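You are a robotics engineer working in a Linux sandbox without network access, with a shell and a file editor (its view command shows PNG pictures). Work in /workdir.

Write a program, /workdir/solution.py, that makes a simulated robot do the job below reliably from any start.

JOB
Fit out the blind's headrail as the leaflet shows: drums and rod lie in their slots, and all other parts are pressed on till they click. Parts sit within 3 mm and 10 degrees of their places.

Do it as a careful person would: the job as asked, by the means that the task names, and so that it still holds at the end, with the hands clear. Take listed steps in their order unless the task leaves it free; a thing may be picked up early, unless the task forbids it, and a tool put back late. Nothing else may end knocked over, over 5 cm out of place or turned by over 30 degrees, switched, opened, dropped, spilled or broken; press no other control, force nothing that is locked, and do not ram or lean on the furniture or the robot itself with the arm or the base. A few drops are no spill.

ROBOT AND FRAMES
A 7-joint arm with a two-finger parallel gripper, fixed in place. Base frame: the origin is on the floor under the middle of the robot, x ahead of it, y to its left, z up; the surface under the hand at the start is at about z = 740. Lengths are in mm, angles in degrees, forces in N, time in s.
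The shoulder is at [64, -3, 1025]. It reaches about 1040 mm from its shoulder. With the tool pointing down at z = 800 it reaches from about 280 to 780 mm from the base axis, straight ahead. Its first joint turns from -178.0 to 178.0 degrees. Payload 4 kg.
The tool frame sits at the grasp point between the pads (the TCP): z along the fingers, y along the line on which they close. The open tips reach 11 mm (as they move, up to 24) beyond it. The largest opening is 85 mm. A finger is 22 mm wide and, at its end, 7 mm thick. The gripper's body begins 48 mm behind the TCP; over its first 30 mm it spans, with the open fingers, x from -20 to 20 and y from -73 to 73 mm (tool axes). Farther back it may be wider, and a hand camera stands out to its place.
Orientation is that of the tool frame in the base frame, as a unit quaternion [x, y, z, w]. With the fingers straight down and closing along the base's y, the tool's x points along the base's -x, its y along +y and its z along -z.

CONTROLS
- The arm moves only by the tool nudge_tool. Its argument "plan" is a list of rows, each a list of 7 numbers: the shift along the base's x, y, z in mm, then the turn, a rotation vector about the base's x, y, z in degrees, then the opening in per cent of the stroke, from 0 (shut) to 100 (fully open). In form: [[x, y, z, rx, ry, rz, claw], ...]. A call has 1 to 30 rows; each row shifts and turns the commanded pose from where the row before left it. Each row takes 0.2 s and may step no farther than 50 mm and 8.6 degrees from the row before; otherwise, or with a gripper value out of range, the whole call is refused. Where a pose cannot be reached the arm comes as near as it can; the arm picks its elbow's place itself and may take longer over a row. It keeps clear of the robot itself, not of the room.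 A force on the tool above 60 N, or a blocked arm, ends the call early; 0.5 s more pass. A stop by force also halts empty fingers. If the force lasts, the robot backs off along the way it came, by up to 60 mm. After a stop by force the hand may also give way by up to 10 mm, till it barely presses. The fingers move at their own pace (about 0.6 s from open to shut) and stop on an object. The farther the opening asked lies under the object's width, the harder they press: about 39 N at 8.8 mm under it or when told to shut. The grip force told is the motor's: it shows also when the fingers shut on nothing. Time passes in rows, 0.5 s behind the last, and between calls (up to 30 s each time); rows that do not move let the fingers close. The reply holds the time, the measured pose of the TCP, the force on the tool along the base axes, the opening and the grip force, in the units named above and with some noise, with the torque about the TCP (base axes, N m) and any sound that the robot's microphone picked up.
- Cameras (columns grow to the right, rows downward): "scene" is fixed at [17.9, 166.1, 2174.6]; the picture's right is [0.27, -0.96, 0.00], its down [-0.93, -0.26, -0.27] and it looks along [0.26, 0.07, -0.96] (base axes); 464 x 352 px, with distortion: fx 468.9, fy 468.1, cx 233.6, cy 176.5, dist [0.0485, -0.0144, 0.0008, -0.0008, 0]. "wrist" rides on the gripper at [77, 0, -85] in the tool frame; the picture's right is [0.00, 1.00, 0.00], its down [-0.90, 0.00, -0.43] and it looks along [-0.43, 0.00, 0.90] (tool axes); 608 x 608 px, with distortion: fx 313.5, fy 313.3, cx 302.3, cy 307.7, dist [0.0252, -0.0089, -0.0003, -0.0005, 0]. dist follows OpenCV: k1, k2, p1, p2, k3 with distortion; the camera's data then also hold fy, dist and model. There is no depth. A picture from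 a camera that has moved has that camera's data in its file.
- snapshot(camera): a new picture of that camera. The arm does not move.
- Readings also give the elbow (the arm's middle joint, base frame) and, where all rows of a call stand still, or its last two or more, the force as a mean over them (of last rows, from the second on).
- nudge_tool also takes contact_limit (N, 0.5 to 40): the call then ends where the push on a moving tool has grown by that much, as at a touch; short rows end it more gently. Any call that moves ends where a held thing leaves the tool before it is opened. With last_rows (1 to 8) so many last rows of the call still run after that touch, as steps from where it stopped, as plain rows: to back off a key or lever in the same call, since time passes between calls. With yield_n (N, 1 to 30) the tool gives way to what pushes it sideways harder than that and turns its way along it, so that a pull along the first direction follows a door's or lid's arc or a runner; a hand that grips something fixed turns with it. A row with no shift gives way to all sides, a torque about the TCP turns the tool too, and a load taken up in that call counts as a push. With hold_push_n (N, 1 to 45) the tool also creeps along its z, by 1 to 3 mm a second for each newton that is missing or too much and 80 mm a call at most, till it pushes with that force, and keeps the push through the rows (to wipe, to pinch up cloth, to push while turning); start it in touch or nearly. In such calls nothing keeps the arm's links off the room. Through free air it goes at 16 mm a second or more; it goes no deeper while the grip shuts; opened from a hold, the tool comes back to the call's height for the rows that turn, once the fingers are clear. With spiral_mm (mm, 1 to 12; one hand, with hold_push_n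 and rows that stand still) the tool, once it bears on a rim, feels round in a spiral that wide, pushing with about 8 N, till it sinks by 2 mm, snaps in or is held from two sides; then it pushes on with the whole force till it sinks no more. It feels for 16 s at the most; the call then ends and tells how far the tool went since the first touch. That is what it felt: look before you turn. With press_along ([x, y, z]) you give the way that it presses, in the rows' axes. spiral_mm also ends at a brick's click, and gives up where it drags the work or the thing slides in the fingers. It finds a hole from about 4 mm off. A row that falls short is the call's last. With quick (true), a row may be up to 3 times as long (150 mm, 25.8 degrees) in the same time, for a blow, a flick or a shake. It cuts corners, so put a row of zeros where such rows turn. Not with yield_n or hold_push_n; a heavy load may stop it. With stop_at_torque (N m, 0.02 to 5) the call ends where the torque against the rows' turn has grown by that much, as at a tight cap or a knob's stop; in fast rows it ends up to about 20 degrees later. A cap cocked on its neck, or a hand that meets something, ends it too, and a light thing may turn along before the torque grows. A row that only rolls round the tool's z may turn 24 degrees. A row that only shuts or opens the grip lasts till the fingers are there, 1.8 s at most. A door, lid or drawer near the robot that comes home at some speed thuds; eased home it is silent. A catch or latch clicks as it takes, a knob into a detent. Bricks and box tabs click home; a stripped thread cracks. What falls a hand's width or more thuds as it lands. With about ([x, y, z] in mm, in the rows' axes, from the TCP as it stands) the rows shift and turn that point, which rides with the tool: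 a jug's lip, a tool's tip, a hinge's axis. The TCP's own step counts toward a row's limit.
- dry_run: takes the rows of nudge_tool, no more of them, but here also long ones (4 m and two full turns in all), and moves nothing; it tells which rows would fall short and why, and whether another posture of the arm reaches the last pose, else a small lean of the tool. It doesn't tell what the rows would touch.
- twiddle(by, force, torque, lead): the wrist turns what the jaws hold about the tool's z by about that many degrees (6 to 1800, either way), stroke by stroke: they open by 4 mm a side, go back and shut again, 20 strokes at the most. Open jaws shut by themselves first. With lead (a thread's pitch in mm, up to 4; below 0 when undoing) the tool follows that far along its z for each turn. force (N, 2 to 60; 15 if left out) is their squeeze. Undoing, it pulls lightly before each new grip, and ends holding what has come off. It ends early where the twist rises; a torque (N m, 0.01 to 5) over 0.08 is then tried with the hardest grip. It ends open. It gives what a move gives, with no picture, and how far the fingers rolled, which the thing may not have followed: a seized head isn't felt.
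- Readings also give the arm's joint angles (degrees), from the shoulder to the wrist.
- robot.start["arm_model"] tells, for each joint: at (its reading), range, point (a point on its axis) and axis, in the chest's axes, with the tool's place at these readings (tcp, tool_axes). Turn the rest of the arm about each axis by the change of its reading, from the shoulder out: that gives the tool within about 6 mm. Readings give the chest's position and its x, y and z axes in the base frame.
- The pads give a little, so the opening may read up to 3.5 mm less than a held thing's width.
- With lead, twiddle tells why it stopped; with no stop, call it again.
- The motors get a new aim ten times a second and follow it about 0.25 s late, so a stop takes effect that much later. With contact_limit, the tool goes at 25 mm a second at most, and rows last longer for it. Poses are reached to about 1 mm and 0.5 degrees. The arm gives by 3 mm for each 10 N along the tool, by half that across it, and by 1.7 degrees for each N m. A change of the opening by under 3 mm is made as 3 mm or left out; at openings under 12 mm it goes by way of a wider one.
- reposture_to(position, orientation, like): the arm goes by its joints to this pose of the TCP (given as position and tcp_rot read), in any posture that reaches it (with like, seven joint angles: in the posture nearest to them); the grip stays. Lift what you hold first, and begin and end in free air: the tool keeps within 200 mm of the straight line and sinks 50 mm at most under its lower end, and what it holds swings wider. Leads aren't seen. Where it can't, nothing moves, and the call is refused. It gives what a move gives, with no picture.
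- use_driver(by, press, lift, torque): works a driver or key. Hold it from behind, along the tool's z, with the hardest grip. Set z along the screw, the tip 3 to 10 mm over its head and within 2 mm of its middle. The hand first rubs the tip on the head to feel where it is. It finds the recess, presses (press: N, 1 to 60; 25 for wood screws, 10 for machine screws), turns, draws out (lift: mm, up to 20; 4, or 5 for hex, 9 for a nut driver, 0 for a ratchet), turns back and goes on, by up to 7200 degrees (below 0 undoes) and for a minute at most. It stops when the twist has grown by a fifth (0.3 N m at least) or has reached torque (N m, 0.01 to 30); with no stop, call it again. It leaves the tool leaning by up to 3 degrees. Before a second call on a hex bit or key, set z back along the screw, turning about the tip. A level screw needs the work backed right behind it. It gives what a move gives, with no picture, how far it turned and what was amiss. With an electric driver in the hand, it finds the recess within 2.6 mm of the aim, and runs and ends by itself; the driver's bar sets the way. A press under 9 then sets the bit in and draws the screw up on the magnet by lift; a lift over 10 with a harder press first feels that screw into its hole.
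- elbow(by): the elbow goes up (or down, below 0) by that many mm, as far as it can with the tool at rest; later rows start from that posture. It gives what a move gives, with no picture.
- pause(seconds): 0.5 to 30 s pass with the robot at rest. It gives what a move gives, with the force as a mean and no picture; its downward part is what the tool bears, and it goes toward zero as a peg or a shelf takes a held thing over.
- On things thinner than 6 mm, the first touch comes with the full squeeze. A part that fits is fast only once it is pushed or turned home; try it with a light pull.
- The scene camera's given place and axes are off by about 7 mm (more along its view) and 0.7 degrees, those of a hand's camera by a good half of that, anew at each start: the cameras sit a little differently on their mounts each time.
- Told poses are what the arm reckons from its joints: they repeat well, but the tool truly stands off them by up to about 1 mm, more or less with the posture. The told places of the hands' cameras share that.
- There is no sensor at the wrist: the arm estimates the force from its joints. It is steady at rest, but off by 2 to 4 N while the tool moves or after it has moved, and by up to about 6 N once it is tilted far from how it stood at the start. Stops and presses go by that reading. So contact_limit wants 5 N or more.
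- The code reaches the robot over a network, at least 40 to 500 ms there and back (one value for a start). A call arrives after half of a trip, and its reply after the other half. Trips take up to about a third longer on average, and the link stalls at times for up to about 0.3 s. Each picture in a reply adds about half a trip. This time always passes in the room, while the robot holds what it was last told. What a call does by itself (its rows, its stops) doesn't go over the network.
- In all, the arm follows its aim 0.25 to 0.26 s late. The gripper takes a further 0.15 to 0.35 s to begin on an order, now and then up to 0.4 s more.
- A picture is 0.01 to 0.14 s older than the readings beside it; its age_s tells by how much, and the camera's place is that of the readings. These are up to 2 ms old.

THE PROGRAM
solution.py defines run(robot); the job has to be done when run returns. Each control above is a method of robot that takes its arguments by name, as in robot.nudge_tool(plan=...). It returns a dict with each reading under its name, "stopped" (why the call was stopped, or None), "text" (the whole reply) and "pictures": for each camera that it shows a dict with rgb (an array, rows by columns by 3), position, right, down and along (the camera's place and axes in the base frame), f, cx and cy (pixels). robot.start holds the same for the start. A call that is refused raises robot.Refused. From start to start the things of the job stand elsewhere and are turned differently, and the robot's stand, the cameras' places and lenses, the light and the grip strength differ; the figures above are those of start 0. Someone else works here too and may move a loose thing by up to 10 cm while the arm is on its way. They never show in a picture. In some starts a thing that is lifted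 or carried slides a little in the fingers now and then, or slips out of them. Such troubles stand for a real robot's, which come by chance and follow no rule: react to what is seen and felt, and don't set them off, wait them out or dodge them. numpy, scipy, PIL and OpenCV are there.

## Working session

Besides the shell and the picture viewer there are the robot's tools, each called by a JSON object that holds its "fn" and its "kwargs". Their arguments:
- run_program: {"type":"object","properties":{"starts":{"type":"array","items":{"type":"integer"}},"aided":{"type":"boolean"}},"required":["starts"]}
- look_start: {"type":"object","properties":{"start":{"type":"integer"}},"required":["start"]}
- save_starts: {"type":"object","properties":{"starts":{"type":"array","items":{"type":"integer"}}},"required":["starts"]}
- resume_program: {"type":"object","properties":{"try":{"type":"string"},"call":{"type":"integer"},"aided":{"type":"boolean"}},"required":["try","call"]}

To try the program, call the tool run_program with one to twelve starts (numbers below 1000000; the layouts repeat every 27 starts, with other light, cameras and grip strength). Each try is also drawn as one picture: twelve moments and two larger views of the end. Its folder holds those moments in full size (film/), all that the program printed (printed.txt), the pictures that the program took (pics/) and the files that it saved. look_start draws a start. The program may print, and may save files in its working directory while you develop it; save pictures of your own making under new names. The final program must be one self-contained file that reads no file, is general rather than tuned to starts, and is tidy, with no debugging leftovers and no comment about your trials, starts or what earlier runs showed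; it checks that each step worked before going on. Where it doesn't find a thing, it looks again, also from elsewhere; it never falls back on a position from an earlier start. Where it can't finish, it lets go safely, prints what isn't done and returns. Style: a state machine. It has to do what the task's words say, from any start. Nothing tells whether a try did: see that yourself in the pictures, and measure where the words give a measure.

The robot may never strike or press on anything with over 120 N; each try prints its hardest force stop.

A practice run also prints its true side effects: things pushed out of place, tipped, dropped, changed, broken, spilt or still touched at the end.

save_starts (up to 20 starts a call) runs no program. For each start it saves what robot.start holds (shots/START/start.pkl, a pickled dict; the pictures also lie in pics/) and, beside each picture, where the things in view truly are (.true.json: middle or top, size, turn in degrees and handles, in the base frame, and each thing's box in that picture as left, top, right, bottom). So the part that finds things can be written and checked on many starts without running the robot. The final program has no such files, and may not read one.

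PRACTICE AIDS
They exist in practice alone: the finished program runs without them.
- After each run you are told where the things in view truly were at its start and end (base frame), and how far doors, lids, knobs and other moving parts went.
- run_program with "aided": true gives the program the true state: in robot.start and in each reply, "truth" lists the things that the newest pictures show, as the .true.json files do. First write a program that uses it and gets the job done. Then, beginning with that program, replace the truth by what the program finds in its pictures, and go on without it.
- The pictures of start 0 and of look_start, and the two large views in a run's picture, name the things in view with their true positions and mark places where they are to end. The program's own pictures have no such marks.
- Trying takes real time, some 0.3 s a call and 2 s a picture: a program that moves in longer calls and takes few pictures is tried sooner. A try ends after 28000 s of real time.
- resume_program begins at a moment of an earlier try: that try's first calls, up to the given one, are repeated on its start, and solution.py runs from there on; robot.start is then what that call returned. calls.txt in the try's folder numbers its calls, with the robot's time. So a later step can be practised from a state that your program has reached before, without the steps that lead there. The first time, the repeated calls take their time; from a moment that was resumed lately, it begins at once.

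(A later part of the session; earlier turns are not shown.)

```bash
cd /workdir; cat src/45_heights.py src/47_world.py src/50_arm.py
```

```text
# ----------------------------------------------------------------------------------- obstacles

class Heights:
    """A map of the height of the table and of the bodies on it, round a point."""

    def __init__(self, bodies, centre, size, cell, floor=TABLE):
        self.corner, self.cell = np.asarray(centre[:2]) - size / 2, cell
        self.top = np.full((int(size / cell) + 1,) * 2, floor, np.float32)
        self.grown = {}
        for shape, pose in bodies:
            if abs(apply(pose, shape.centre)[:2] - centre[:2]).max() < size / 2 + shape.radius:
                for piece, planes in zip(shape.pieces, shape.planes):
                    self.add(apply(pose, piece.reshape(-1, 3)), planes @ inv(pose))

    def add(self, corners, planes):
        cells = (corners[:, :2] - self.corner) / self.cell
        low = np.clip(np.floor(cells.min(0)), 0, len(self.top)).astype(int)
        high = np.clip(np.ceil(cells.max(0)) + 1, 0, len(self.top)).astype(int)
        if (high > low).all():
            mask = np.zeros(high - low, np.uint8)
            outline = cv2.convexHull(((cells - low)[:, ::-1] * 8).round().astype(np.int32))
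            cv2.fillConvexPoly(mask, outline, 1, shift=3)
            places = (np.argwhere(mask) + low) * self.cell + self.corner
            roofs = planes[planes[:, 2] > 0.3]
            height = (-(places @ roofs[:, :2].T + roofs[:, 3]) / roofs[:, 2]).min(1, initial=corners[:, 2].max())
            window = self.top[low[0]:high[0], low[1]:high[1]]
            window[mask > 0] = np.maximum(window[mask > 0], height)

    def at(self, values, points):
        cells = np.clip(((points[:, :2] - self.corner) / self.cell + 0.5).astype(int), 0, len(self.top) - 1)
        return values[cells[:, 0], cells[:, 1]]

    def gap(self, points, margin):
        """How far some points could sink before they come within a margin of something."""
        if margin not in self.grown:
            self.grown[margin] = cv2.dilate(self.top, disc(2 * round(margin / self.cell)))
        return (points[:, 2] - self.at(self.grown[margin], points)).min()

    def settle(self, pose, reach, width):
        """The pose in which a bar comes to rest that reaches so far to either side of its middle."""
        along = span(1, reach, 2)
        left, right = (np.max([self.at(self.top, apply(pose, grid(side * along, [y], [0])))
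                               for y in (-width, 0, width)], axis=0) for side in (-1, 1))
        slopes = (right - left[:, None]) / (along + along[:, None])
        middles = right - slopes * along
        return (raised(pose, middles.max() - pose[2, 3])
                @ turn(Y * -np.degrees(np.arctan(slopes.flat[middles.argmax()]))))

    def elbow_room(self, points):
        """How far each point lies from the nearest thing that stands on the table."""
        bare = (self.top <= TABLE).astype(np.uint8)
        return self.at(cv2.distanceTransform(bare, cv2.DIST_L2, 5), points) * self.cell


class World:
    """What is known of the things on the table."""

    def __init__(self):
        self.rail = self.leaflet = self.wood = None
        self.parts = []             # without the one in the hand
        self.footings = []          # places where parts were seen to lie on the table

    def bodies(self, without=None):
        return [(RAIL, self.rail), (RESTS, self.rail), (LEAFLET, self.leaflet)] + [
            part.body for part in self.parts if part is not without]

    def near(self, point, without=None):
        """The bodies that could hide something at a point."""
        return [(shape, pose) for shape, pose in self.bodies(without)
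                if norm(apply(pose, shape.centre) - point) < shape.radius + 90]

    def heights(self, centre, size, cell, without=None, floor=TABLE):
        """Until the leaflet is found, it could stand anywhere."""
        if self.leaflet is None:
            return Heights([], centre, size, cell, TABLE + LEAFLET.corners[:, 2].max())
        return Heights(self.bodies(without) + [(LEAFLET_SPACE, self.leaflet)], centre, size, cell, floor)

    def loose(self, kind):
        return [part for part in self.parts if part.kind is kind and part.seat is None]

    def open_seats(self, kinds=ORDER):
        filled = {(part.kind, part.seat) for part in self.parts}
        return [(kind, seat) for kind in kinds for seat in kind.seats if (kind, seat) not in filled]

    def missing(self, kind):
        return len(self.loose(kind)) < len(self.open_seats([kind]))

    def on_rail(self, point):
        return (abs(apply(inv(self.rail), point)[:2]) < (RAIL_END + 10, 42)).all()

    def ground(self):
        """Places that are surely on the table, as they lie well between things that stood on it."""
        holders = apply(self.rail, grid((-RAIL_END, RAIL_END), (-65, 130), [0]))
        sides = ConvexHull(np.vstack([holders, *self.footings])[:, :2]).equations
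        spots = apply(self.rail, grid(span(-500, 500, 15), span(-300, 300, 15), [0]))
        return spots[(spots[:, :2] @ sides[:, :2].T + sides[:, 2]).max(1) < -20]

    def learn_wood(self, views):
        spots = apply(self.rail, grid(span(-400, 400, 20), span(-160, 140, 20), [0]))
        self.wood = np.median(np.vstack([
            read(view.logarithm, view.project(spots)[None])[0][view.shows(spots, self.bodies() + view.hand)]
            for view in views]), axis=0)

    def evidence(self, view, held=()):
        return Evidence(view, self.wood, view.cover([*view.hand, *held], 3),
                        view.cover(self.bodies()[:2], 2))

    def explained(self, view, colour):
        """The pixels in which known things account for a colour. A part may have fallen on fitted ones."""
        return view.cover([(LEAFLET, self.leaflet)] + [
            part.body for part in self.parts if not (part.seat and part.kind.plain) or part.kind.colour is colour], 3)

    def observe(self, view, held=()):
        """Bring the loose parts up to date with a view. Held is a list with the body in the hand."""
        evidence = self.evidence(view, held)
        wanted = [kind for kind in SMALL if len(self.open_seats([kind])) > sum(shape is kind.shape for shape, _ in held)]
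        self.parts = [part for part in self.parts if part.seat or part.kind in (*wanted, ROD)]
        for part in [part for kind in wanted for part in self.loose(kind)]:
            self.review(evidence, part)
        explained = view.cover(self.bodies()[2:], 3)
        for colour in COLOURS:
            kinds, tried = [kind for kind in wanted if kind.colour is colour], []
            while kinds and (pixels := [pixel for pixel in evidence.blobs(colour, explained) if
                                        self.within_range(view, pixel) and all(norm(pixel - p) > 6 for p in tried)]):
                tried.append(pixels[0])
                spot = view.at_height(pixels[0], TABLE + 15)
                part = evidence.identify(kinds, pixels[0], self.near(spot), explained)[0]
                part.clarity = evidence.clarity(part)
                if self.is_new(part) and self.credible(part) and evidence.stands_out(part, explained):
                    self.parts.append(part)
                    self.footings += [part.middle] * bool(part.match.edges > 0.6)
                    explained |= view.cover([part.body], 3)

    def study(self, part, views):
        """Find a part anew, by comparing the likeliest ways for it to lie in all of some close
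        views. Returns it, or None if it is not there."""
        self.parts.remove(part)
        colour, others = part.kind.colour, self.near(part.middle)
        kinds = [kind for kind in SMALL if kind.colour is colour and self.open_seats([kind])]
        sights, rivals = [], [part] * (not part.rough)
        for view in views:
            evidence, explained = self.evidence(view), self.explained(view, colour)
            sights.append((evidence, evidence.odds_left(colour, explained)))
            rivals += evidence.identify(kinds, view.project(part.middle), others, explained)[:4]

        def verdict(rival, spread):
            seen = [evidence.refine(rival, others, spread, odds=odds) for evidence, odds in sights]
            best = max(seen, key=lambda one: one.match.merit)
            best.match = Match(*np.mean([astuple(one.match) for one in seen], axis=0))
            best.clarity, best.examined, best.rough = 0.9, True, spread is AS_SEEN
            return best

        found = [verdict(rival, ON_TABLE) for rival in distinct(rivals) if self.clash(rival) < 0.03]
        if len(views) > 1 and not any(one.match.edges > 0.6 and one.match.good for one in found):
            for rival in tumbled(part.kind, sights, part.middle, self.rail):
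                rival.pose, _ = fit(views, *rival.body, ANYHOW, None, others, (6, 4, 3, 2, 1.5))
                found += [verdict(rival, AS_SEEN)] if self.clash(rival) < 0.1 else []
        found = [one for one in found if one.match.good and one.match.edges > 0.55 * one.rough and self.is_new(one)]
        if not found:
            return None
        best = max(found, key=lambda one: one.match.merit * (one.match.edges - 0.1 * one.rough))
        if best.rough and (rest := best.kind.settled(best.pose)) is not None:
            best.pose, best.rough = fit(views, best.kind.shape, rest, ON_TABLE, None, others)[0], False
        self.parts.append(best)
        return best

    def orient_brace(self, brace, views):
        """A brace is nearly square. Its underside is the one between the two chamfers."""
        others = self.near(brace.middle, brace)
        cuts = sum(chamfers(view, brace, others) for view in views)
        quarters = np.argmax(cuts + np.roll(cuts, -1) + [0.3, 0, 0, 0])
        if quarters:
            pose = turned(brace.pose, brace.pose[:3, 0] * 90 * quarters, brace.middle)
            brace.pose = (fit(views, BRACE.shape, pose, AS_SEEN, None, others) if brace.rough else
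                          fit(views, BRACE.shape, BRACE.grounded(pose), ON_TABLE, None, others))[0]

    def suspect(self, view, kind, point, empty_spots):
        """Take the largest patch of a kind's colour on the rail near a point for such a part."""
        for pixel in self.evidence(view).blobs(kind.colour, self.explained(view, kind.colour)):
            spot = view.at_height(pixel, TABLE + 45)
            if (self.on_rail(spot) and norm((spot - point)[:2]) < 120
                    and sum(norm((spot - empty)[:2]) < 20 for empty in empty_spots) < 2):
                self.parts.append(Part(kind, shift(spot - kind.shape.centre), Match(0, 0, 0), rough=True))
                return

    def within_range(self, view, pixel):
        """Whether a pixel shows the table, and from near enough."""
        spot = view.at_height(pixel, TABLE + 15)
        x, y, _ = apply(inv(self.rail), spot)
        return abs(x) < 660 and y > -245 and norm(spot - view.eye) < 520 and view.frames(spot, 20)

    def clash(self, part):
        """The share of a part's surface that would lie within the fixtures."""
        points = apply(inv(self.rail) @ part.pose, part.kind.shape.surface[0][::10])
        return (RAIL.contains(points) | RESTS.contains(points)).mean()

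    def is_new(self, part):
        return all(norm(other.middle - part.middle) > 9 for other in self.parts if other.kind is part.kind)

    def credible(self, part):
        """Whether a part is there. Over the fixtures, whose shadows are grey, more proof is needed."""
        if self.clash(part) > 0.03 and (part.kind.colour is GREY or part.match.colour < 0.5):
            return False
        return part.clarity > 0.15 and (part.match.good or part.match.edges > 0.3 and part.match.colour > 0.15)

    def review(self, evidence, part):
        """Keep a part where a view bears it out, else forget it so that it is found anew."""
        clarity = evidence.clarity(part)
        if clarity > max(0.35, 0.5 * part.clarity):
            seen = evidence.refine(part, self.near(part.middle, part), AS_SEEN if part.rough else ON_TABLE)
            if seen.match.good:
                if clarity > 0.8 * part.clarity or norm(seen.middle - part.middle) > 4:
                    part.pose, part.match, part.clarity = seen.pose, seen.match, clarity
            elif clarity > 0.9 * part.clarity or seen.match.colour < 0:
                self.parts.remove(part)

    def steel(self, view):
        """About 1 on steel, however it shines, and 0 on wood and on the things that are known."""
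        blue = ((view.logarithm - self.wood) @ [-1, 0, 1] / 0.35).astype(np.float32)
        return np.clip(blue, -0.3, 1.2) * ~view.cover([(RAIL, self.rail), *self.bodies()[2:], *view.hand], 3)

    def locate_rod(self, views):
        """Find the rod anew by its top face. The first view has to show it. Its height is that at
        which the other views show it, and at which each of its halves rests on something."""
        self.parts = [part for part in self.parts if part.kind is not ROD]
        images = [(view, self.steel(view)) for view in views]
        score, bar = search_bar(images[:1], apply(self.rail, [0, 60, 22]), 2, 434, (0,), 5)
        if score < 0.3:
            return None
        things = self.heights(bar[:3, 3], 800, 2)

        def steel(poses, line):
            points = np.array([apply(pose, line) for pose in poses])
            return sum(read(image, view.project(points)).mean(1) for view, image in images)

        def gaps(pose):
            return np.array([things.gap(apply(pose, grid(side * span(0, 217, 4), [0], [-6])), 4) for side in (-1, 1)])

        ends = views[0].project(apply(bar, [-217 * X, 217 * X]))
        left, right = ([views[0].at_height(end, TABLE + h) for h in span(6, 66, 2)] for end in ends)
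        poses = [frame((a + b) / 2, np.cross(b - a, bar[:3, 1]), b - a) for a in left for b in right]
        inner, outer = (grid(span(-200, 200, 10), across, [0]) for across in ((-2, 0, 2), (-6, -5, 5, 6)))
        bar = poses[np.argmax(steel(poses, inner) - steel(poses, outer) - [0.03 * norm(gaps(pose), 1) for pose in poses])]
        poses, tips = [bar @ shift(x, 0, 0) for x in span(-60, 60, 0.5)], grid([-1, 1], [0], [0])
        inner, outer = (np.vstack([tips * (217 + side * x) for x in span(1, 15, 1)]) for side in (-1, 1))
        bar = poses[np.argmax(steel(poses, inner) - steel(poses, outer))]
        for _ in range(4 if abs(gaps(bar)).max() < 7 else 0):
            left, right = gaps(bar)
            bar = raised(bar, -(left + right) / 2) @ turn(Y * np.degrees((right - left) / 350))
        bar = bar @ shift(0, 0, -6)
        pose, support = fit(views, ROD.shape, bar, (2, 3, 0.02, 0.01, 0.01, 1), bar, self.bodies(), (3, 2, 2, 1.5))
        self.parts.append(Part(ROD, pose, Match(0, support.mean(), score)))
        return self.parts[-1]

    def locate_rod_in_rail(self, views, aside=(), least_edges=0):
        """The rod hardly shows in the rail, so the ways in which it could rest there are compared:
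        in its seat, shifted onto the tilt gear or the cord lock, and with its ends so far aside."""
        self.parts = [part for part in self.parts if part.kind is not ROD]
        seat, things = self.rail @ shift(ROD.seats[0]), self.heights(self.rail[:3, 3], 640, 0.5)
        poses = [seat] + [things.settle(seat @ shift(x, 0, 0), 217, 2) for x in (5, 10, -8)]
        poses += [things.settle(seat @ shift(0, (a + b) / 2, 0) @ turn(Z * np.degrees((b - a) / 434)), 217, 2)
                  for a, b in itertools.product(aside, aside)]
        supports = [np.hstack([fit([view], ROD.shape, pose, (2, 1, 1, 0.01, 0.2, 0.1), seat, self.bodies(),
                                   (3, 2, 2, 1.5))[1] for view in views]).mean() for pose in poses]
        best = np.argmax(supports + 0.08 * (np.arange(len(poses)) == 0))
        if supports[best] >= least_edges:
            self.parts.append(Part(ROD, poses[best], Match(0, supports[best], 0), examined=True, rough=True)
                              if best else Part(ROD, seat, seat=ROD.seats[0]))

# ----------------------------------------------------------------------------------------- arm

class Kinematics:
    """The arm's joints and the tool's pose, from the model that the robot tells."""

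    def __init__(self, start):
        model = start['arm_model']
        chest = np.eye(4)
        chest[:3] = np.c_[np.transpose(start['chest axes']), start['chest position']]
        self.zero, self.limits = np.array(model['at']), np.array(model['range'])
        self.limits[0] = -135, 100      # the robot's body stands behind the arm, to its left
        self.points = apply(chest, model['point'])
        self.axes = unit(model['axis']) @ chest[:3, :3].T
        axes = np.array(model['tool_axes'])
        self.tool = chest @ frame(model['tcp'], axes[2], axes[0])
        self.shoulder = self.points[1]
        self.wrist = apply(inv(self.tool), self.points[5])

    def forward(self, joints):
        """The tool's pose, and the place and axis of each joint."""
        rotation, offset, points, axes = np.eye(3), np.zeros(3), [], []
        for axis, point, angle in zip(self.axes, self.points, np.radians(joints - self.zero)):
            points.append(rotation @ point + offset)
            axes.append(rotation @ axis)
            rotation = rotation @ cv2.Rodrigues(axis * angle)[0]
            offset = points[-1] - rotation @ point
        pose = np.eye(4)
        pose[:3] = np.c_[rotation, offset]
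        return pose @ self.tool, np.array(points), np.array(axes)

    def solve(self, goal, joints):
        """The joints near these that reach a pose with the upper arm's roll kept, or None."""
        joints, free = np.array(joints, float), [0, 1, 3, 4, 5, 6]
        for _ in range(30):
            pose, points, axes = self.forward(joints)
            error = np.r_[(goal - pose)[:3, 3] / 300,
                          cv2.Rodrigues(goal[:3, :3] @ pose[:3, :3].T)[0].ravel()]
            if norm(error) < 1e-3:
                return (joints + 180) % 360 - 180
            rates = np.c_[np.cross(axes, pose[:3, 3] - points) / 300, axes][free].T
            step = rates.T @ np.linalg.solve(rates @ rates.T + 1e-3 * np.eye(6), error)
            joints[free] += np.degrees(step * min(1, 0.8 / abs(step).max()))
        return None

    def strain(self, joints):
        """How awkward a posture is: near a limit, stretched out, or with a straight wrist."""
        if joints is None:
            return np.inf
        room = np.minimum(joints - self.limits[:, 0], self.limits[:, 1] - joints)
        if room.min() < 4 or joints[3] < 12:
            return np.inf
        return (np.maximum(20 - room, 0).sum() + max(35 - joints[3], 0)
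                + max(20 - abs(joints[5]), 0) + 0.2 * abs(joints[2])) / 20

    def within_reach(self, goal):
        wrist = apply(goal, self.wrist) - self.shoulder
        return norm(wrist) < 730 and norm(wrist[:2]) > 230

    def follow(self, joints, path):
        """The postures along a path of poses, and the greatest strain on it."""
        postures, strain = [], self.strain(joints)
        for pose in path:
            joints, before = self.solve(pose, joints), joints
            strain = max(strain, self.strain(joints))
            if strain == np.inf or abs(joints - before).max() > 50:
                return postures, np.inf
            postures.append(joints)
        return postures, strain

    def posture(self, goal, then=()):
        """The easiest joints for a pose from which the arm can go on along a path, and their strain."""
        best = None, np.inf
        if all(self.within_reach(pose) for pose in (goal, *then)):
            wrist = apply(goal, self.wrist) - self.points[0]
            heading = np.degrees(np.arctan2(wrist[1], wrist[0])) * self.axes[0, 2]
            for roll in (0, 25, -25, 50, -50):
                joints = self.solve(goal, [heading, 35, roll, 85, 0, 60, 0])
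                if joints is None:
                    continue
                flipped = (joints * [1, 1, 1, 1, 1, -1, 1] + [0, 0, 0, 0, 180, 0, 180] + 180) % 360 - 180
                for joints in (joints, self.solve(goal, flipped)):
                    if self.strain(joints) < best[1]:
                        best = min(best, (joints, self.follow(joints, then)[1]), key=lambda option: option[1])
                if best[1] < 0.3 + 0.01 * abs(roll):
                    break
        return best


def straight_paths(start, end):
    """Poses along the straight line between two, turning the short way round and the long way."""
    line = [pose[:3, 1] * [1, 1, 0] for pose in (start, end)]
    short = np.degrees(np.arctan2(np.cross(*line)[2], np.dot(*line)))
    for yaw in (short, short - 360 * np.sign(short)):
        way = difference(start, moved(end, np.r_[0, 0, 0, -yaw * Z]))
        count = int(max(norm(way[:3]) / 60, (abs(yaw) + norm(way[3:])) / 15)) + 1
        yield [moved(moved(start, share * way), np.r_[0, 0, 0, share * yaw * Z])
               for share in np.arange(1, count + 1) / count]


class Arm:
    """The robot's controls, and what its last reply told."""

    STROKE = 85.2

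    def __init__(self, robot):
        self.robot, self.kinematics = robot, Kinematics(robot.start)
        self.claw, self.clicks = 100.0, 0
        self.note(robot.start)
        self.aim = self.pose        # the commanded pose, from which the rows count
        self.mount = Mount(self.pose, robot.start['pictures']['wrist'])

    def note(self, reply):
        self.pose = shift(reply['position'])
        self.pose[:3, :3] = Rotation.from_quat(reply['tcp_rot']).as_matrix()
        self.joints, self.opening = np.array(reply['joint angles']), reply['opening']
        self.force = np.array(reply.get('mean force', reply['force']))
        self.stopped = reply['stopped']
        self.clicks += sum(reply['text'].count(word) for word in ('snap', 'click'))

    def run(self, steps, **options):
        """Run rows of shifts and turns. Tells whether they ran to their end."""
        for first in range(0, len(steps), 30):
            rows = [[float(value) for value in (*step, self.claw)] for step in steps[first:first + 30]]
            self.note(self.robot.nudge_tool(plan=rows, **options))
            for step in steps[first:first + 30]:
                self.aim = moved(self.aim, np.asarray(step, float))
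            if self.stopped:
                self.aim = self.pose
                return False
        return True

    def move(self, *path, pace=30, rest=0, **options):
        """Go straight from pose to pose, by at most pace mm a row. The commanded pose creeps away
        from the sum of the rows, the more the longer they are, so the readings correct it."""
        steps = []
        for start, goal in zip((self.aim, *path), path):
            way = difference(start, goal)
            count = int(max(norm(way[:3]) / pace, norm(way[3:]) / 6)) + 1
            steps += [way / count] * count
        finished = self.run(steps + [np.zeros(6)] * rest, **options)
        trust = min(0.3 + norm(np.sum(np.abs(steps), 0) * [1, 1, 0.2, 5, 5, 5]) / 200, 1)
        self.aim = moved(self.aim, trust * difference(self.aim, self.pose))
        return finished

    def step(self, height, **options):
        """Go straight up, or down."""
        return self.move(raised(self.aim, height), **options)

    def align(self, goal):
        """Go straight over a pose, at the present height."""
        return self.move(raised(goal, self.aim[2, 3] - goal[2, 3]), rest=1)

    def set_fingers(self, opening):
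        """Bring the fingers to an opening, or a little more. At 0 they shut on what is there."""
        self.claw = min(100 * opening / self.STROKE, 100)
        self.run([np.zeros(6)] * 2)
        if self.opening < min(opening, self.STROKE) - 1.5:
            self.claw = min(self.claw + 100 * 3.2 / self.STROKE, 100)
            self.run([np.zeros(6)] * 2)

    def swing(self, joints, goal=None, halvings=3):
        """Go to a posture by the joints, in two halves if the whole way is refused. Tells whether
        the arm got there."""
        goal = self.kinematics.forward(joints)[0] if goal is None else goal
        try:
            self.note(self.robot.reposture_to(
                position=goal[:3, 3].tolist(), like=joints.tolist(),
                orientation=Rotation.from_matrix(goal[:3, :3]).as_quat().tolist()))
        except self.robot.Refused:
            return (halvings > 0 and self.swing((self.joints + joints) / 2, None, halvings - 1)
                    and self.swing(joints, goal, halvings - 1))
        arrived = norm(difference(self.pose, goal)) < 6
        self.aim = goal if arrived and not self.stopped else self.pose
        return arrived

    def look(self):
        """A new view from the hand. Its camera also tells the tool's pose more finely."""
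        view = View(self.robot.snapshot(camera='wrist')['pictures']['wrist'], self.mount, self.opening)
        self.pose = view.tool
        return view
```

```bash
cd /workdir; cat src/55_pilot.py src/60_planner.py
```

```text
class Pilot:
    """Takes the hand, and what it holds, through free air."""

    FLOOR = TABLE + 50          # a part that has been moved unseen could stand this high
    NOTHING = np.empty((0, 3))

    def __init__(self, arm, world):
        self.arm, self.world, self.kinematics = arm, world, arm.kinematics

    def clear(self, heights, joints, load, pose=None):
        """Whether the forearm, the hand and its load keep off everything in a posture."""
        tool, points, _ = self.kinematics.forward(joints)
        hand = np.vstack([*gripper_skin(round(self.arm.opening)), load])
        forearm = np.linspace(points[3], points[5], 8)[:, None] + grid(*[(-45, 0, 45)] * 2, [-55])
        return heights.gap(np.vstack([apply(tool if pose is None else pose, hand), *forearm]), 8) > 12

    def legs(self, heights, start, end, load):
        """The postures at which a clear way by the joints is cut into nearly straight legs."""
        path = np.linspace(start, end, int(abs(end - start).max() / 3) + 2)
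        if not all(self.clear(heights, joints, load) for joints in path[1:]):
            return None
        places = np.array([self.kinematics.forward(joints)[0][:3, 3] for joints in path])
        stops, first = [], 0
        for last in range(2, len(path)):
            bow = places[first:last + 1] - np.linspace(places[first], places[last], last - first + 1)
            if norm(bow, axis=1).max() > 90 or bow[:, 2].min() < -25:
                first = last - 1
                stops.append(path[first])
        return stops + [end]

    def route(self, heights, end, load):
        """The postures on a clear way, for which the shoulder draws the hand up if need be."""
        start, lift = self.arm.joints, np.array([0, -1, 0, 0, 0, 0.5, 0])
        if not self.clear(heights, end, load):
            return None
        for first, last in ((0, 0), (8, 0), (0, 8), (8, 8), (18, 18), (30, 30), (45, 45)):
            corners = [start] + [start + first * lift] * (first > 0) + [end + last * lift] * (last > 0) + [end]
            stops = []
            for a, b in zip(corners, corners[1:]):
                legs = self.legs(heights, a, b, load) if b[1] > self.kinematics.limits[1, 0] else None
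                if legs is None:
                    break
                stops += legs
            else:
                return stops
        return None

    def direct(self, heights, goal, then, load):
        """A path straight to a pose, raised where it has to be, if the arm's posture allows it."""
        hand = np.vstack([*gripper_skin(round(self.arm.opening)), load])
        for path in straight_paths(self.arm.aim, goal):
            lifts = [0] + [max(24 - heights.gap(apply(pose, hand), 30), 0) for pose in path[:-1]] + [0]
            lifts = np.max([lifts, lifts[1:] + [0], [0] + lifts[:-1]], axis=0)
            path = [raised(pose, lift) for pose, lift in zip([self.arm.aim, *path], lifts)] + [goal]
            postures, strain = self.kinematics.follow(self.arm.joints, [*path, *then])
            if strain < 1.6 and lifts.max() < 120 and all(
                    self.clear(heights, joints, load, pose) for joints, pose in zip(postures[1:], path[1:])):
                return path
        return None

    def travel(self, goal, then=(), load=NOTHING):
        """Go to a pose, in a posture that suits the path to follow. Tells whether the arm got there."""
        arm, heights = self.arm, self.world.heights(np.zeros(3), 2400, 4, floor=self.FLOOR)
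        path = self.direct(heights, goal, then, load)
        if path and (not arm.move(*path) or norm(difference(arm.pose, goal)) < 6):
            return not arm.stopped
        joints, _ = self.kinematics.posture(goal, then)
        stops = self.route(heights, joints, load) if joints is not None else None
        return stops is not None and all(map(arm.swing, stops[:-1])) and arm.swing(joints, goal)

    def over(self, tool, load=NOTHING, clearance=24, floor=FLOOR):
        """The pose straight above another in which the hand and its load are clear of everything."""
        points = apply(tool, np.vstack([*gripper_skin(round(self.arm.opening)), load]))
        gap = self.world.heights(tool[:3, 3], 800, 3, floor=floor).gap(points, 12)
        return raised(tool, max(clearance - gap, 0))

    def rise(self, load=NOTHING):
        """Go straight up into free air."""
        return self.arm.move(self.over(self.arm.aim, load), pace=12)

    def viewpoints(self, target, distance, turns=(0, 40, -40, 90, -90), leans=(0, 15, -15, 30, -30, 45), way=None):
        """Tool poses from which the hand camera has a target clear of the fingers, easiest first.
        The fingers lean along a way, by default away from the robot."""
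        way = unit((target - self.kinematics.shoulder) * [1, 1, 0]) if way is None else way
        eye = self.arm.mount.pose[:3, 3]
        for lean, yaw in sorted(itertools.product(leans, turns), key=lambda o: 15 * leans.index(o[0]) + 4 * turns.index(o[1])):
            pose = turn(np.cross(way, Z) * lean) @ turn(Z * yaw) @ frame(np.zeros(3), -Z, way)
            pose = shift(target - apply(pose, eye + distance * unit([-0.14, 0, 1]))) @ pose
            if self.kinematics.posture(pose)[1] < 1.5:
                yield pose

    def look_at(self, target, distance, **ways):
        """A view of a target from about this far, or from farther where that is blocked."""
        for farther in (0, 60, 140):
            for pose in self.viewpoints(target, distance + farther, **ways):
                if self.travel(pose):
                    return self.arm.look()
        return None



# ------------------------------------------------------------------------------------ planning

@dataclass(eq=False)
class Grip:
    tool: np.ndarray            # the tool's pose in the part's frame
    width: float
    cost: float
    flat: bool                  # the pads lie on flat faces; in a mere pinch the part may turn


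@dataclass(frozen=True)
class Room:
    """How much room a grip is to have, and what it costs to make do with that."""
    slack: float                # how much wider than the part the fingers open
    margin: float               # from the fingers' sides to other things
    under: float                # from their tips down to other things
    cost: float = 0.0


ROOMS = Room(16, 4, 2.5), Room(9, 2, 2, 2.0), Room(6, 1, 1.5, 6.0)
RAIL_ROOMS = Room(6, 2.5, 3.2), Room(6, 1, 3.2, 2.0)
LEAST_ROOM = Room(5, 0.5, 1.2)


@dataclass(eq=False)
class Plan:
    """How to take a part, and the pose to bring it to: its seat, or a place on the table."""
    part: Part
    grip: Grip
    room: Room
    target: np.ndarray
    seat: tuple = None
    path: list = ()             # of the tool from the grip to the target, if it can go straight
    cost: float = 0.0


def section(shape, axes):
    """Lines through a shape along the y of some axes, a mm apart: their x and z, and the y at
    which they enter and leave."""
    corners = apply(inv(axes), shape.corners)
    low, high = corners.min(0) + 0.4, corners.max(0) - 0.4
    lines = grid(span(low[0], high[0], 1), [0], span(low[2], high[2], 1))
    first, last = np.full(len(lines), np.inf), np.full(len(lines), -np.inf)
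    for planes in shape.planes:
        planes = planes @ axes
        rate = np.where(abs(planes[:, 1]) < 1e-9, 1e-9, planes[:, 1])
        reach = -(lines @ planes[:, :3].T + planes[:, 3]) / rate
        enter, leave = reach[:, rate < 0].max(1), reach[:, rate > 0].min(1)
        hit = enter < leave
        first[hit], last[hit] = np.minimum(first, enter)[hit], np.maximum(last, leave)[hit]
    return lines[first < last][:, ::2], first[first < last], last[first < last]


def find_grips(kind, axes, flat):
    """The sound grips on a part with the tool's axes given in its frame, and their mirror images."""
    lines, first, last = section(kind.shape, axes)
    weight = apply(inv(axes), kind.weight_centre)[::2]
    top, bottom, found = lines[:, 1].min(), lines[:, 1].max(), []
    for x, tip in itertools.product(weight[0] + np.arange(-60, 61, 2),
                                    np.arange(top + 4, min(top + 36, bottom + 5), 1.5)):
        aside, behind = abs(lines[:, 0] - x), tip - lines[:, 1]
        swept, pad = (aside < 12.5) & (behind > -1.5), (aside < 10.5) & (behind > 0.5)
        if pad.sum() < 25:
            continue
        low, high = first[swept].min(), last[swept].max()
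        if flat:
            touch = lines[pad & (first < low + 0.2) & (last > high - 0.2)]
            if len(touch) < 25 or norm(touch.std(0)) < 3:
                continue
            cost = max(14 - np.sqrt(len(touch)), 0) / 2 + max(8 - norm(touch.std(0)), 0)
        else:
            sides = lines[pad & (first < low + 0.7)], lines[pad & (last > high - 0.7)]
            if min(map(len, sides)) < 5:
                continue
            touch = np.array([side.mean(0) for side in sides])
            slant = norm(touch[0] - touch[1]) / (high - low)
            if slant > 0.45 or abs(touch[:, 0] - x).max() > 9 or high - low > 68:
                continue
            cost = 10 * slant + 30 / np.sqrt(pad.sum())
        cost += 0.25 * abs(touch[:, 0].mean() - x) + 0.1 * norm(touch.mean(0) - weight)
        found.append(Grip(axes @ shift(x, (low + high) / 2, tip - tip_depth(high - low)), high - low, cost, flat))
    return found, [Grip(grip.tool @ turn(Z * 180), grip.width, grip.cost, flat) for grip in found]


def grip_axes(axis, angle):
    """Tool axes that close along one of a part's axes and point at an angle round it."""
    closing, along = np.eye(3)[axis], np.eye(3)[axis - 1]
    return turn(closing * angle) @ frame(np.zeros(3), along, np.cross(closing, along))


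@functools.lru_cache(maxsize=None)
def flat_grips(kind, axis, angle):
    return find_grips(kind, grip_axes(axis, angle), True)


class Site:
    """The room for the hand round a part in some pose."""

    def __init__(self, world, part, pose):
        self.pose, middle = pose, apply(pose, part.kind.shape.centre)
        self.others = world.heights(middle, 700, 0.5, without=part)
        self.own = Heights([(part.kind.shape, pose)], middle, 2 * part.kind.shape.radius + 20, 0.5)

    def has_room(self, grip, room):
        """Whether the hand keeps off other things, shut and open."""
        tool = self.pose @ grip.tool
        if not above_table(tool, grip.width):
            return False
        fingers, rest = gripper_skin(round(grip.width + room.slack))
        return (self.others.gap(apply(tool, fingers), room.margin) > room.under
                and self.others.gap(apply(tool, gripper_skin(round(grip.width))[0]), room.margin) > room.under
                and self.others.gap(apply(tool, rest), room.margin + 2) > room.under + 2)

    def admits(self, grip, room):
        """Whether the hand can come down to a grip and shut."""
        return self.has_room(grip, room) and self.own.gap(
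            apply(self.pose @ grip.tool, np.vstack(gripper_skin(round(grip.width + room.slack)))), 1) > 1


def above_table(tool, width):
    """Whether the hand keeps off the bare table."""
    fingers, rest = (shape.corners @ tool[2, :3] for shape in (gripper_shape(round(width)), WRIST_AND_CAMERAS))
    return tool[2, 3] + min(fingers.min() - 2, rest.min() - 8) > TABLE


@dataclass(eq=False)
class Way:
    """Grips with the same axes, for bringing a part to its seat or to a pose on the bare table."""
    cost: float
    grips: list
    pose: np.ndarray
    seat: Site = None
    room: Room = None

    def admits(self, grip):
        return self.seat.admits(grip, self.room) if self.seat else above_table(self.pose @ grip.tool, grip.width)


class Planner:
    """Chooses grips, and places to turn parts over."""

    FITTING = {0: 0, 10: 1, 20: 2, 30: 3}                           # the cost of each lean of the hand
    SHIFTING = {0: 0, 15: 1, 30: 2, 45: 3, 60: 4}
    TURNING = {25: 0, 30: 0.5, 20: 1.5, 60: 1.5, 65: 1.5, 70: 3}
    SWING = 2                                                       # its strain, see straight_carry()
    HANDLING = 10                                                   # the cost of setting a part down once more

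    def __init__(self, world, kinematics):
        self.world, self.kinematics = world, kinematics

    def strain(self, tool):
        return self.kinematics.posture(raised(tool, 80), [tool])[1]

    def straight_carry(self, start, end):
        """A straight path up from one pose of the tool and down to another, and its strain.
        Where there is none, the arm has to swing from one posture into another."""
        lifted = raised(start, 80)
        options = [(path, self.kinematics.posture(lifted, path)[1]) for path in
                   ([start, lifted, *path, end] for path in straight_paths(lifted, raised(end, 80)))]
        path, strain = min(options, key=lambda option: option[1] + 0.01 * len(option[0]))
        return (path, strain) if strain < 1.4 else ([start], self.SWING + max(self.strain(start), self.strain(end)))

    def plans(self, part, seat):
        """Ways to get a part into its seat, or else nearer to that, best first."""
        site = Site(self.world, part, part.pose)
        yield from self.feasible(part, site, seat, [*self.fittings(part, seat), *self.turnings(part)])
        yield from self.feasible(part, site, seat, self.pinches(part))

    def flat_ways(self, part, axis, leans):
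        """The lists of grips along one of a part's axes, with the cost of their lean."""
        level = min(range(0, 360, 5), key=lambda angle: (part.pose @ grip_axes(axis, angle))[2, 2])
        for lean in {*leans, *(-lean for lean in leans)} if abs(part.up[axis]) < 0.6 else ():
            for grips in flat_grips(part.kind, axis, (level + lean) % 360):
                yield leans[abs(lean)], grips

    def fittings(self, part, seat):
        for symmetry in part.kind.symmetries if part.up[2] > 0.8 and not part.rough else ():
            place = Site(self.world, part, self.world.rail @ shift(seat) @ symmetry)
            for axis, room in itertools.product((0, 1), RAIL_ROOMS):
                for cost, grips in self.flat_ways(part, axis, self.FITTING):
                    yield Way(cost + room.cost, [g for g in grips if g.tool[2, 2] < -0.8], place.pose, place, room)

    def turnings(self, part):
        kind = part.kind
        for up in kind.ups:
            leans = self.SHIFTING if angle_between(up, part.up) < 60 else self.TURNING
            if kind.turns_left(up) < kind.turns_left(part.up) + (leans is self.SHIFTING):
                for axis in np.flatnonzero(abs(up) < 0.05):
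                    for cost, grips in self.flat_ways(part, axis, leans):
                        yield Way(cost + self.HANDLING * (1 + kind.turns_left(up)), grips, kind.resting(up))

    def pinches(self, part):
        rest = part.kind.grounded(shift(-part.middle) @ part.pose)
        for yaw, lean in itertools.product(range(0, 180, 15), (0, 15, -15, 30, -30, 50, -50)):
            tool = shift(-self.world.rail[:3, 3]) @ self.world.rail @ turn(Z * yaw) @ turn(Y * (180 + lean))
            for grips in find_grips(part.kind, inv(shift(-part.pose[:3, 3]) @ part.pose) @ tool, False):
                yield Way(abs(lean) / 15, grips, rest)

    def feasible(self, part, site, seat, ways):
        """A plan for each way that has a grip with room at both ends and is in reach, best first."""
        options = [(way.cost + grip.cost + room.cost, way, grip, room)
                   for way in ways for grip in way.grips for room in ROOMS]
        settled, waiting = set(), []
        for cost, way, grip, room in sorted(options, key=lambda option: option[0]):
            while waiting and waiting[0].cost < cost:
                yield waiting.pop(0)
            if way not in settled and way.admits(grip) and site.admits(grip, room):
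                settled.add(way)
                if max(self.strain(place.pose @ grip.tool) for place in (site, way.seat) if place) > 1.6:
                    continue
                target = way.pose if way.seat else self.free_place(part, grip, way.pose)
                if target is not None:
                    path, strain = self.straight_carry(part.pose @ grip.tool, target @ grip.tool)
                    waiting.append(Plan(part, grip, room, target, way.seat and seat, path, cost + 3 * strain))
                    waiting.sort(key=lambda plan: plan.cost)
        yield from waiting

    def still_suits(self, plan, grip):
        """Whether a part that is held like this can go to the plan's target."""
        tool, part = plan.target @ grip.tool, plan.part
        if self.strain(tool) > 2:
            return False
        if plan.seat:
            return tool[2, 2] < -0.8 and Site(self.world, part, plan.target).has_room(grip, LEAST_ROOM)
        things = self.world.heights(tool[:3, 3], 800, 2, without=part, floor=TABLE - 20)
        hand = apply(tool, np.vstack(gripper_skin(round(grip.width + ROOMS[0].slack))))
        return (above_table(raised(tool, 1.5), grip.width) and things.gap(hand, 4) > 2 and
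                (part.kind is ROD or things.gap(apply(plan.target, part.kind.shape.skin(6)), 6) > 0))

    def set_down(self, part, grip):
        """A plan for leaving a part that is in the fingers on the table. Where they stand out
        beyond it, it is let go a little above."""
        kind = part.kind
        ups = sorted(kind.ups, key=lambda up: 60 * kind.turns_left(up) + angle_between(up, -grip.tool[:3, 2]))
        for height, up in itertools.product((0, 6, 15), ups):
            rest = raised(kind.resting(up), height)
            if above_table(rest @ grip.tool, grip.width) or kind is ROD:
                target = self.free_place(part, grip, rest)
                if target is not None:
                    return Plan(part, grip, ROOMS[0], target)
        raise Trouble('there is no place to set it down')

    def sidestep(self, part):
        """The small level step that takes a part farthest from anything that it could catch on."""
        things = self.world.heights(part.middle, 160, 0.5, without=part)
        outline = apply(part.pose, part.kind.shape.skin(3))
        steps = grid((0, -2.5, 2.5), (0, -2.5, 2.5), [0])
        return steps[np.argmax([min(things.elbow_room(outline + step).min(), 4) for step in steps])][:2]

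    def open_ways(self, part):
        """Level ways that take a part away from other things and into easy reach, best first."""
        things, ground = self.world.heights(part.middle, 800, 1, without=part), self.world.ground()
        outline, found = apply(part.pose, part.kind.shape.skin(3)), []
        for angle in range(0, 360, 20):
            way = turn(Z * angle)[:3, 0] * 60
            rooms = [things.elbow_room(outline + share * way).min() for share in span(0, 1, 0.1)]
            before, after = (norm((ground - spot)[:, :2], axis=1).min() for spot in (part.middle, part.middle + way))
            if min(rooms) >= min(rooms[0], 4) - 1 and after < max(before, 20):
                found.append((0.5 * max(abs(norm((part.middle + way)[:2]) - 550) - 100, 0) - min(rooms[-1], 50), way))
        return [way for _, way in sorted(found, key=lambda option: option[0])]

    def drags(self, part):
        """Poses in which the shut fingers touch a part's top, each with a way to draw it along."""
        site, (fingers, rest) = Site(self.world, part, part.pose), gripper_skin(0)
        weight = apply(part.pose, part.kind.weight_centre)
        for way, lean, heading, roll in itertools.product(
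                self.open_ways(part)[:4], (0, 20, 40, 55), range(0, 360, 30), range(0, 360, 90)):
            tool = shift(weight) @ turn(Z * heading) @ turn(Y * (180 + lean)) @ turn(Z * roll) @ shift(0, 0, -tip_depth(0))
            tool = raised(tool, -site.own.gap(apply(tool, fingers), 0))
            hand, end = apply(tool, np.vstack([fingers, rest])), shift(way) @ tool
            if (min(site.others.gap(hand + share * way, 3) for share in span(0, 1, 0.2)) > 2
                    and self.kinematics.posture(raised(tool, 60), [tool, end])[1] < 1.5):
                yield tool, way

    def next_grips(self, kind, rest):
        """The best grips for turning over a part that rests like this on a bare table."""
        found = []
        for way in self.turnings(Part(kind, rest)):
            if kind.turns_left(way.pose[2, :3]) < kind.turns_left(rest[2, :3]):
                found += [min(((way.cost + grip.cost, grip) for grip in way.grips if way.admits(grip)
                               and above_table(rest @ grip.tool, grip.width)),
                              key=lambda option: option[0], default=(np.inf, None))]
        return [grip for cost, grip in sorted(found, key=lambda option: option[0])[:2] if grip]

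    def free_place(self, part, grip, rest):
        """A pose on the table where the hand can leave a part and take it up again, or None."""
        rail = self.world.rail
        if part.kind is ROD:
            return rail @ shift(ROD_STORE) @ turn(Z * 180 * (part.pose[:3, 0] @ rail[:3, 0] < 0))
        things = self.world.heights(rail[:3, 3], 1800, 3, without=part, floor=TABLE - 20)
        spots = self.world.ground()
        free = things.elbow_room(spots)
        cost = (0.04 * norm(spots - part.middle, axis=1) - np.minimum(free, 80)
                + 0.15 * np.maximum(abs(norm(spots[:, :2], axis=1) - 550) - 100, 0))

        def suits(pose, grip):
            tool = pose @ grip.tool
            hand = apply(tool, np.vstack(gripper_skin(round(grip.width + ROOMS[0].slack))))
            return self.kinematics.within_reach(tool) and things.gap(hand, 12) > 12 and self.strain(tool) < 0.6

        onward, tried, found = self.next_grips(part.kind, rest), [], []
        heading = (part.pose @ grip.tool)[:3, 1]
        for spot in spots[[k for k in np.argsort(cost) if free[k] > 45]]:
            if len(tried) < 60 and len(found) < 40 and all(norm(spot - other) > 35 for other in tried):
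                tried.append(spot)
                poses = [shift(spot[:2], 0) @ turn(Z * yaw) @ rest for yaw in range(0, 360, 20)]
                for pose in sorted(poses, key=lambda pose: -(pose @ grip.tool)[:3, 1] @ heading):
                    if suits(pose, grip) and (not onward or any(suits(pose, other) for other in onward)):
                        if self.straight_carry(part.pose @ grip.tool, pose @ grip.tool)[1] < 0.9:
                            return pose
                        found.append(pose)
        return found[0] if found else None
```

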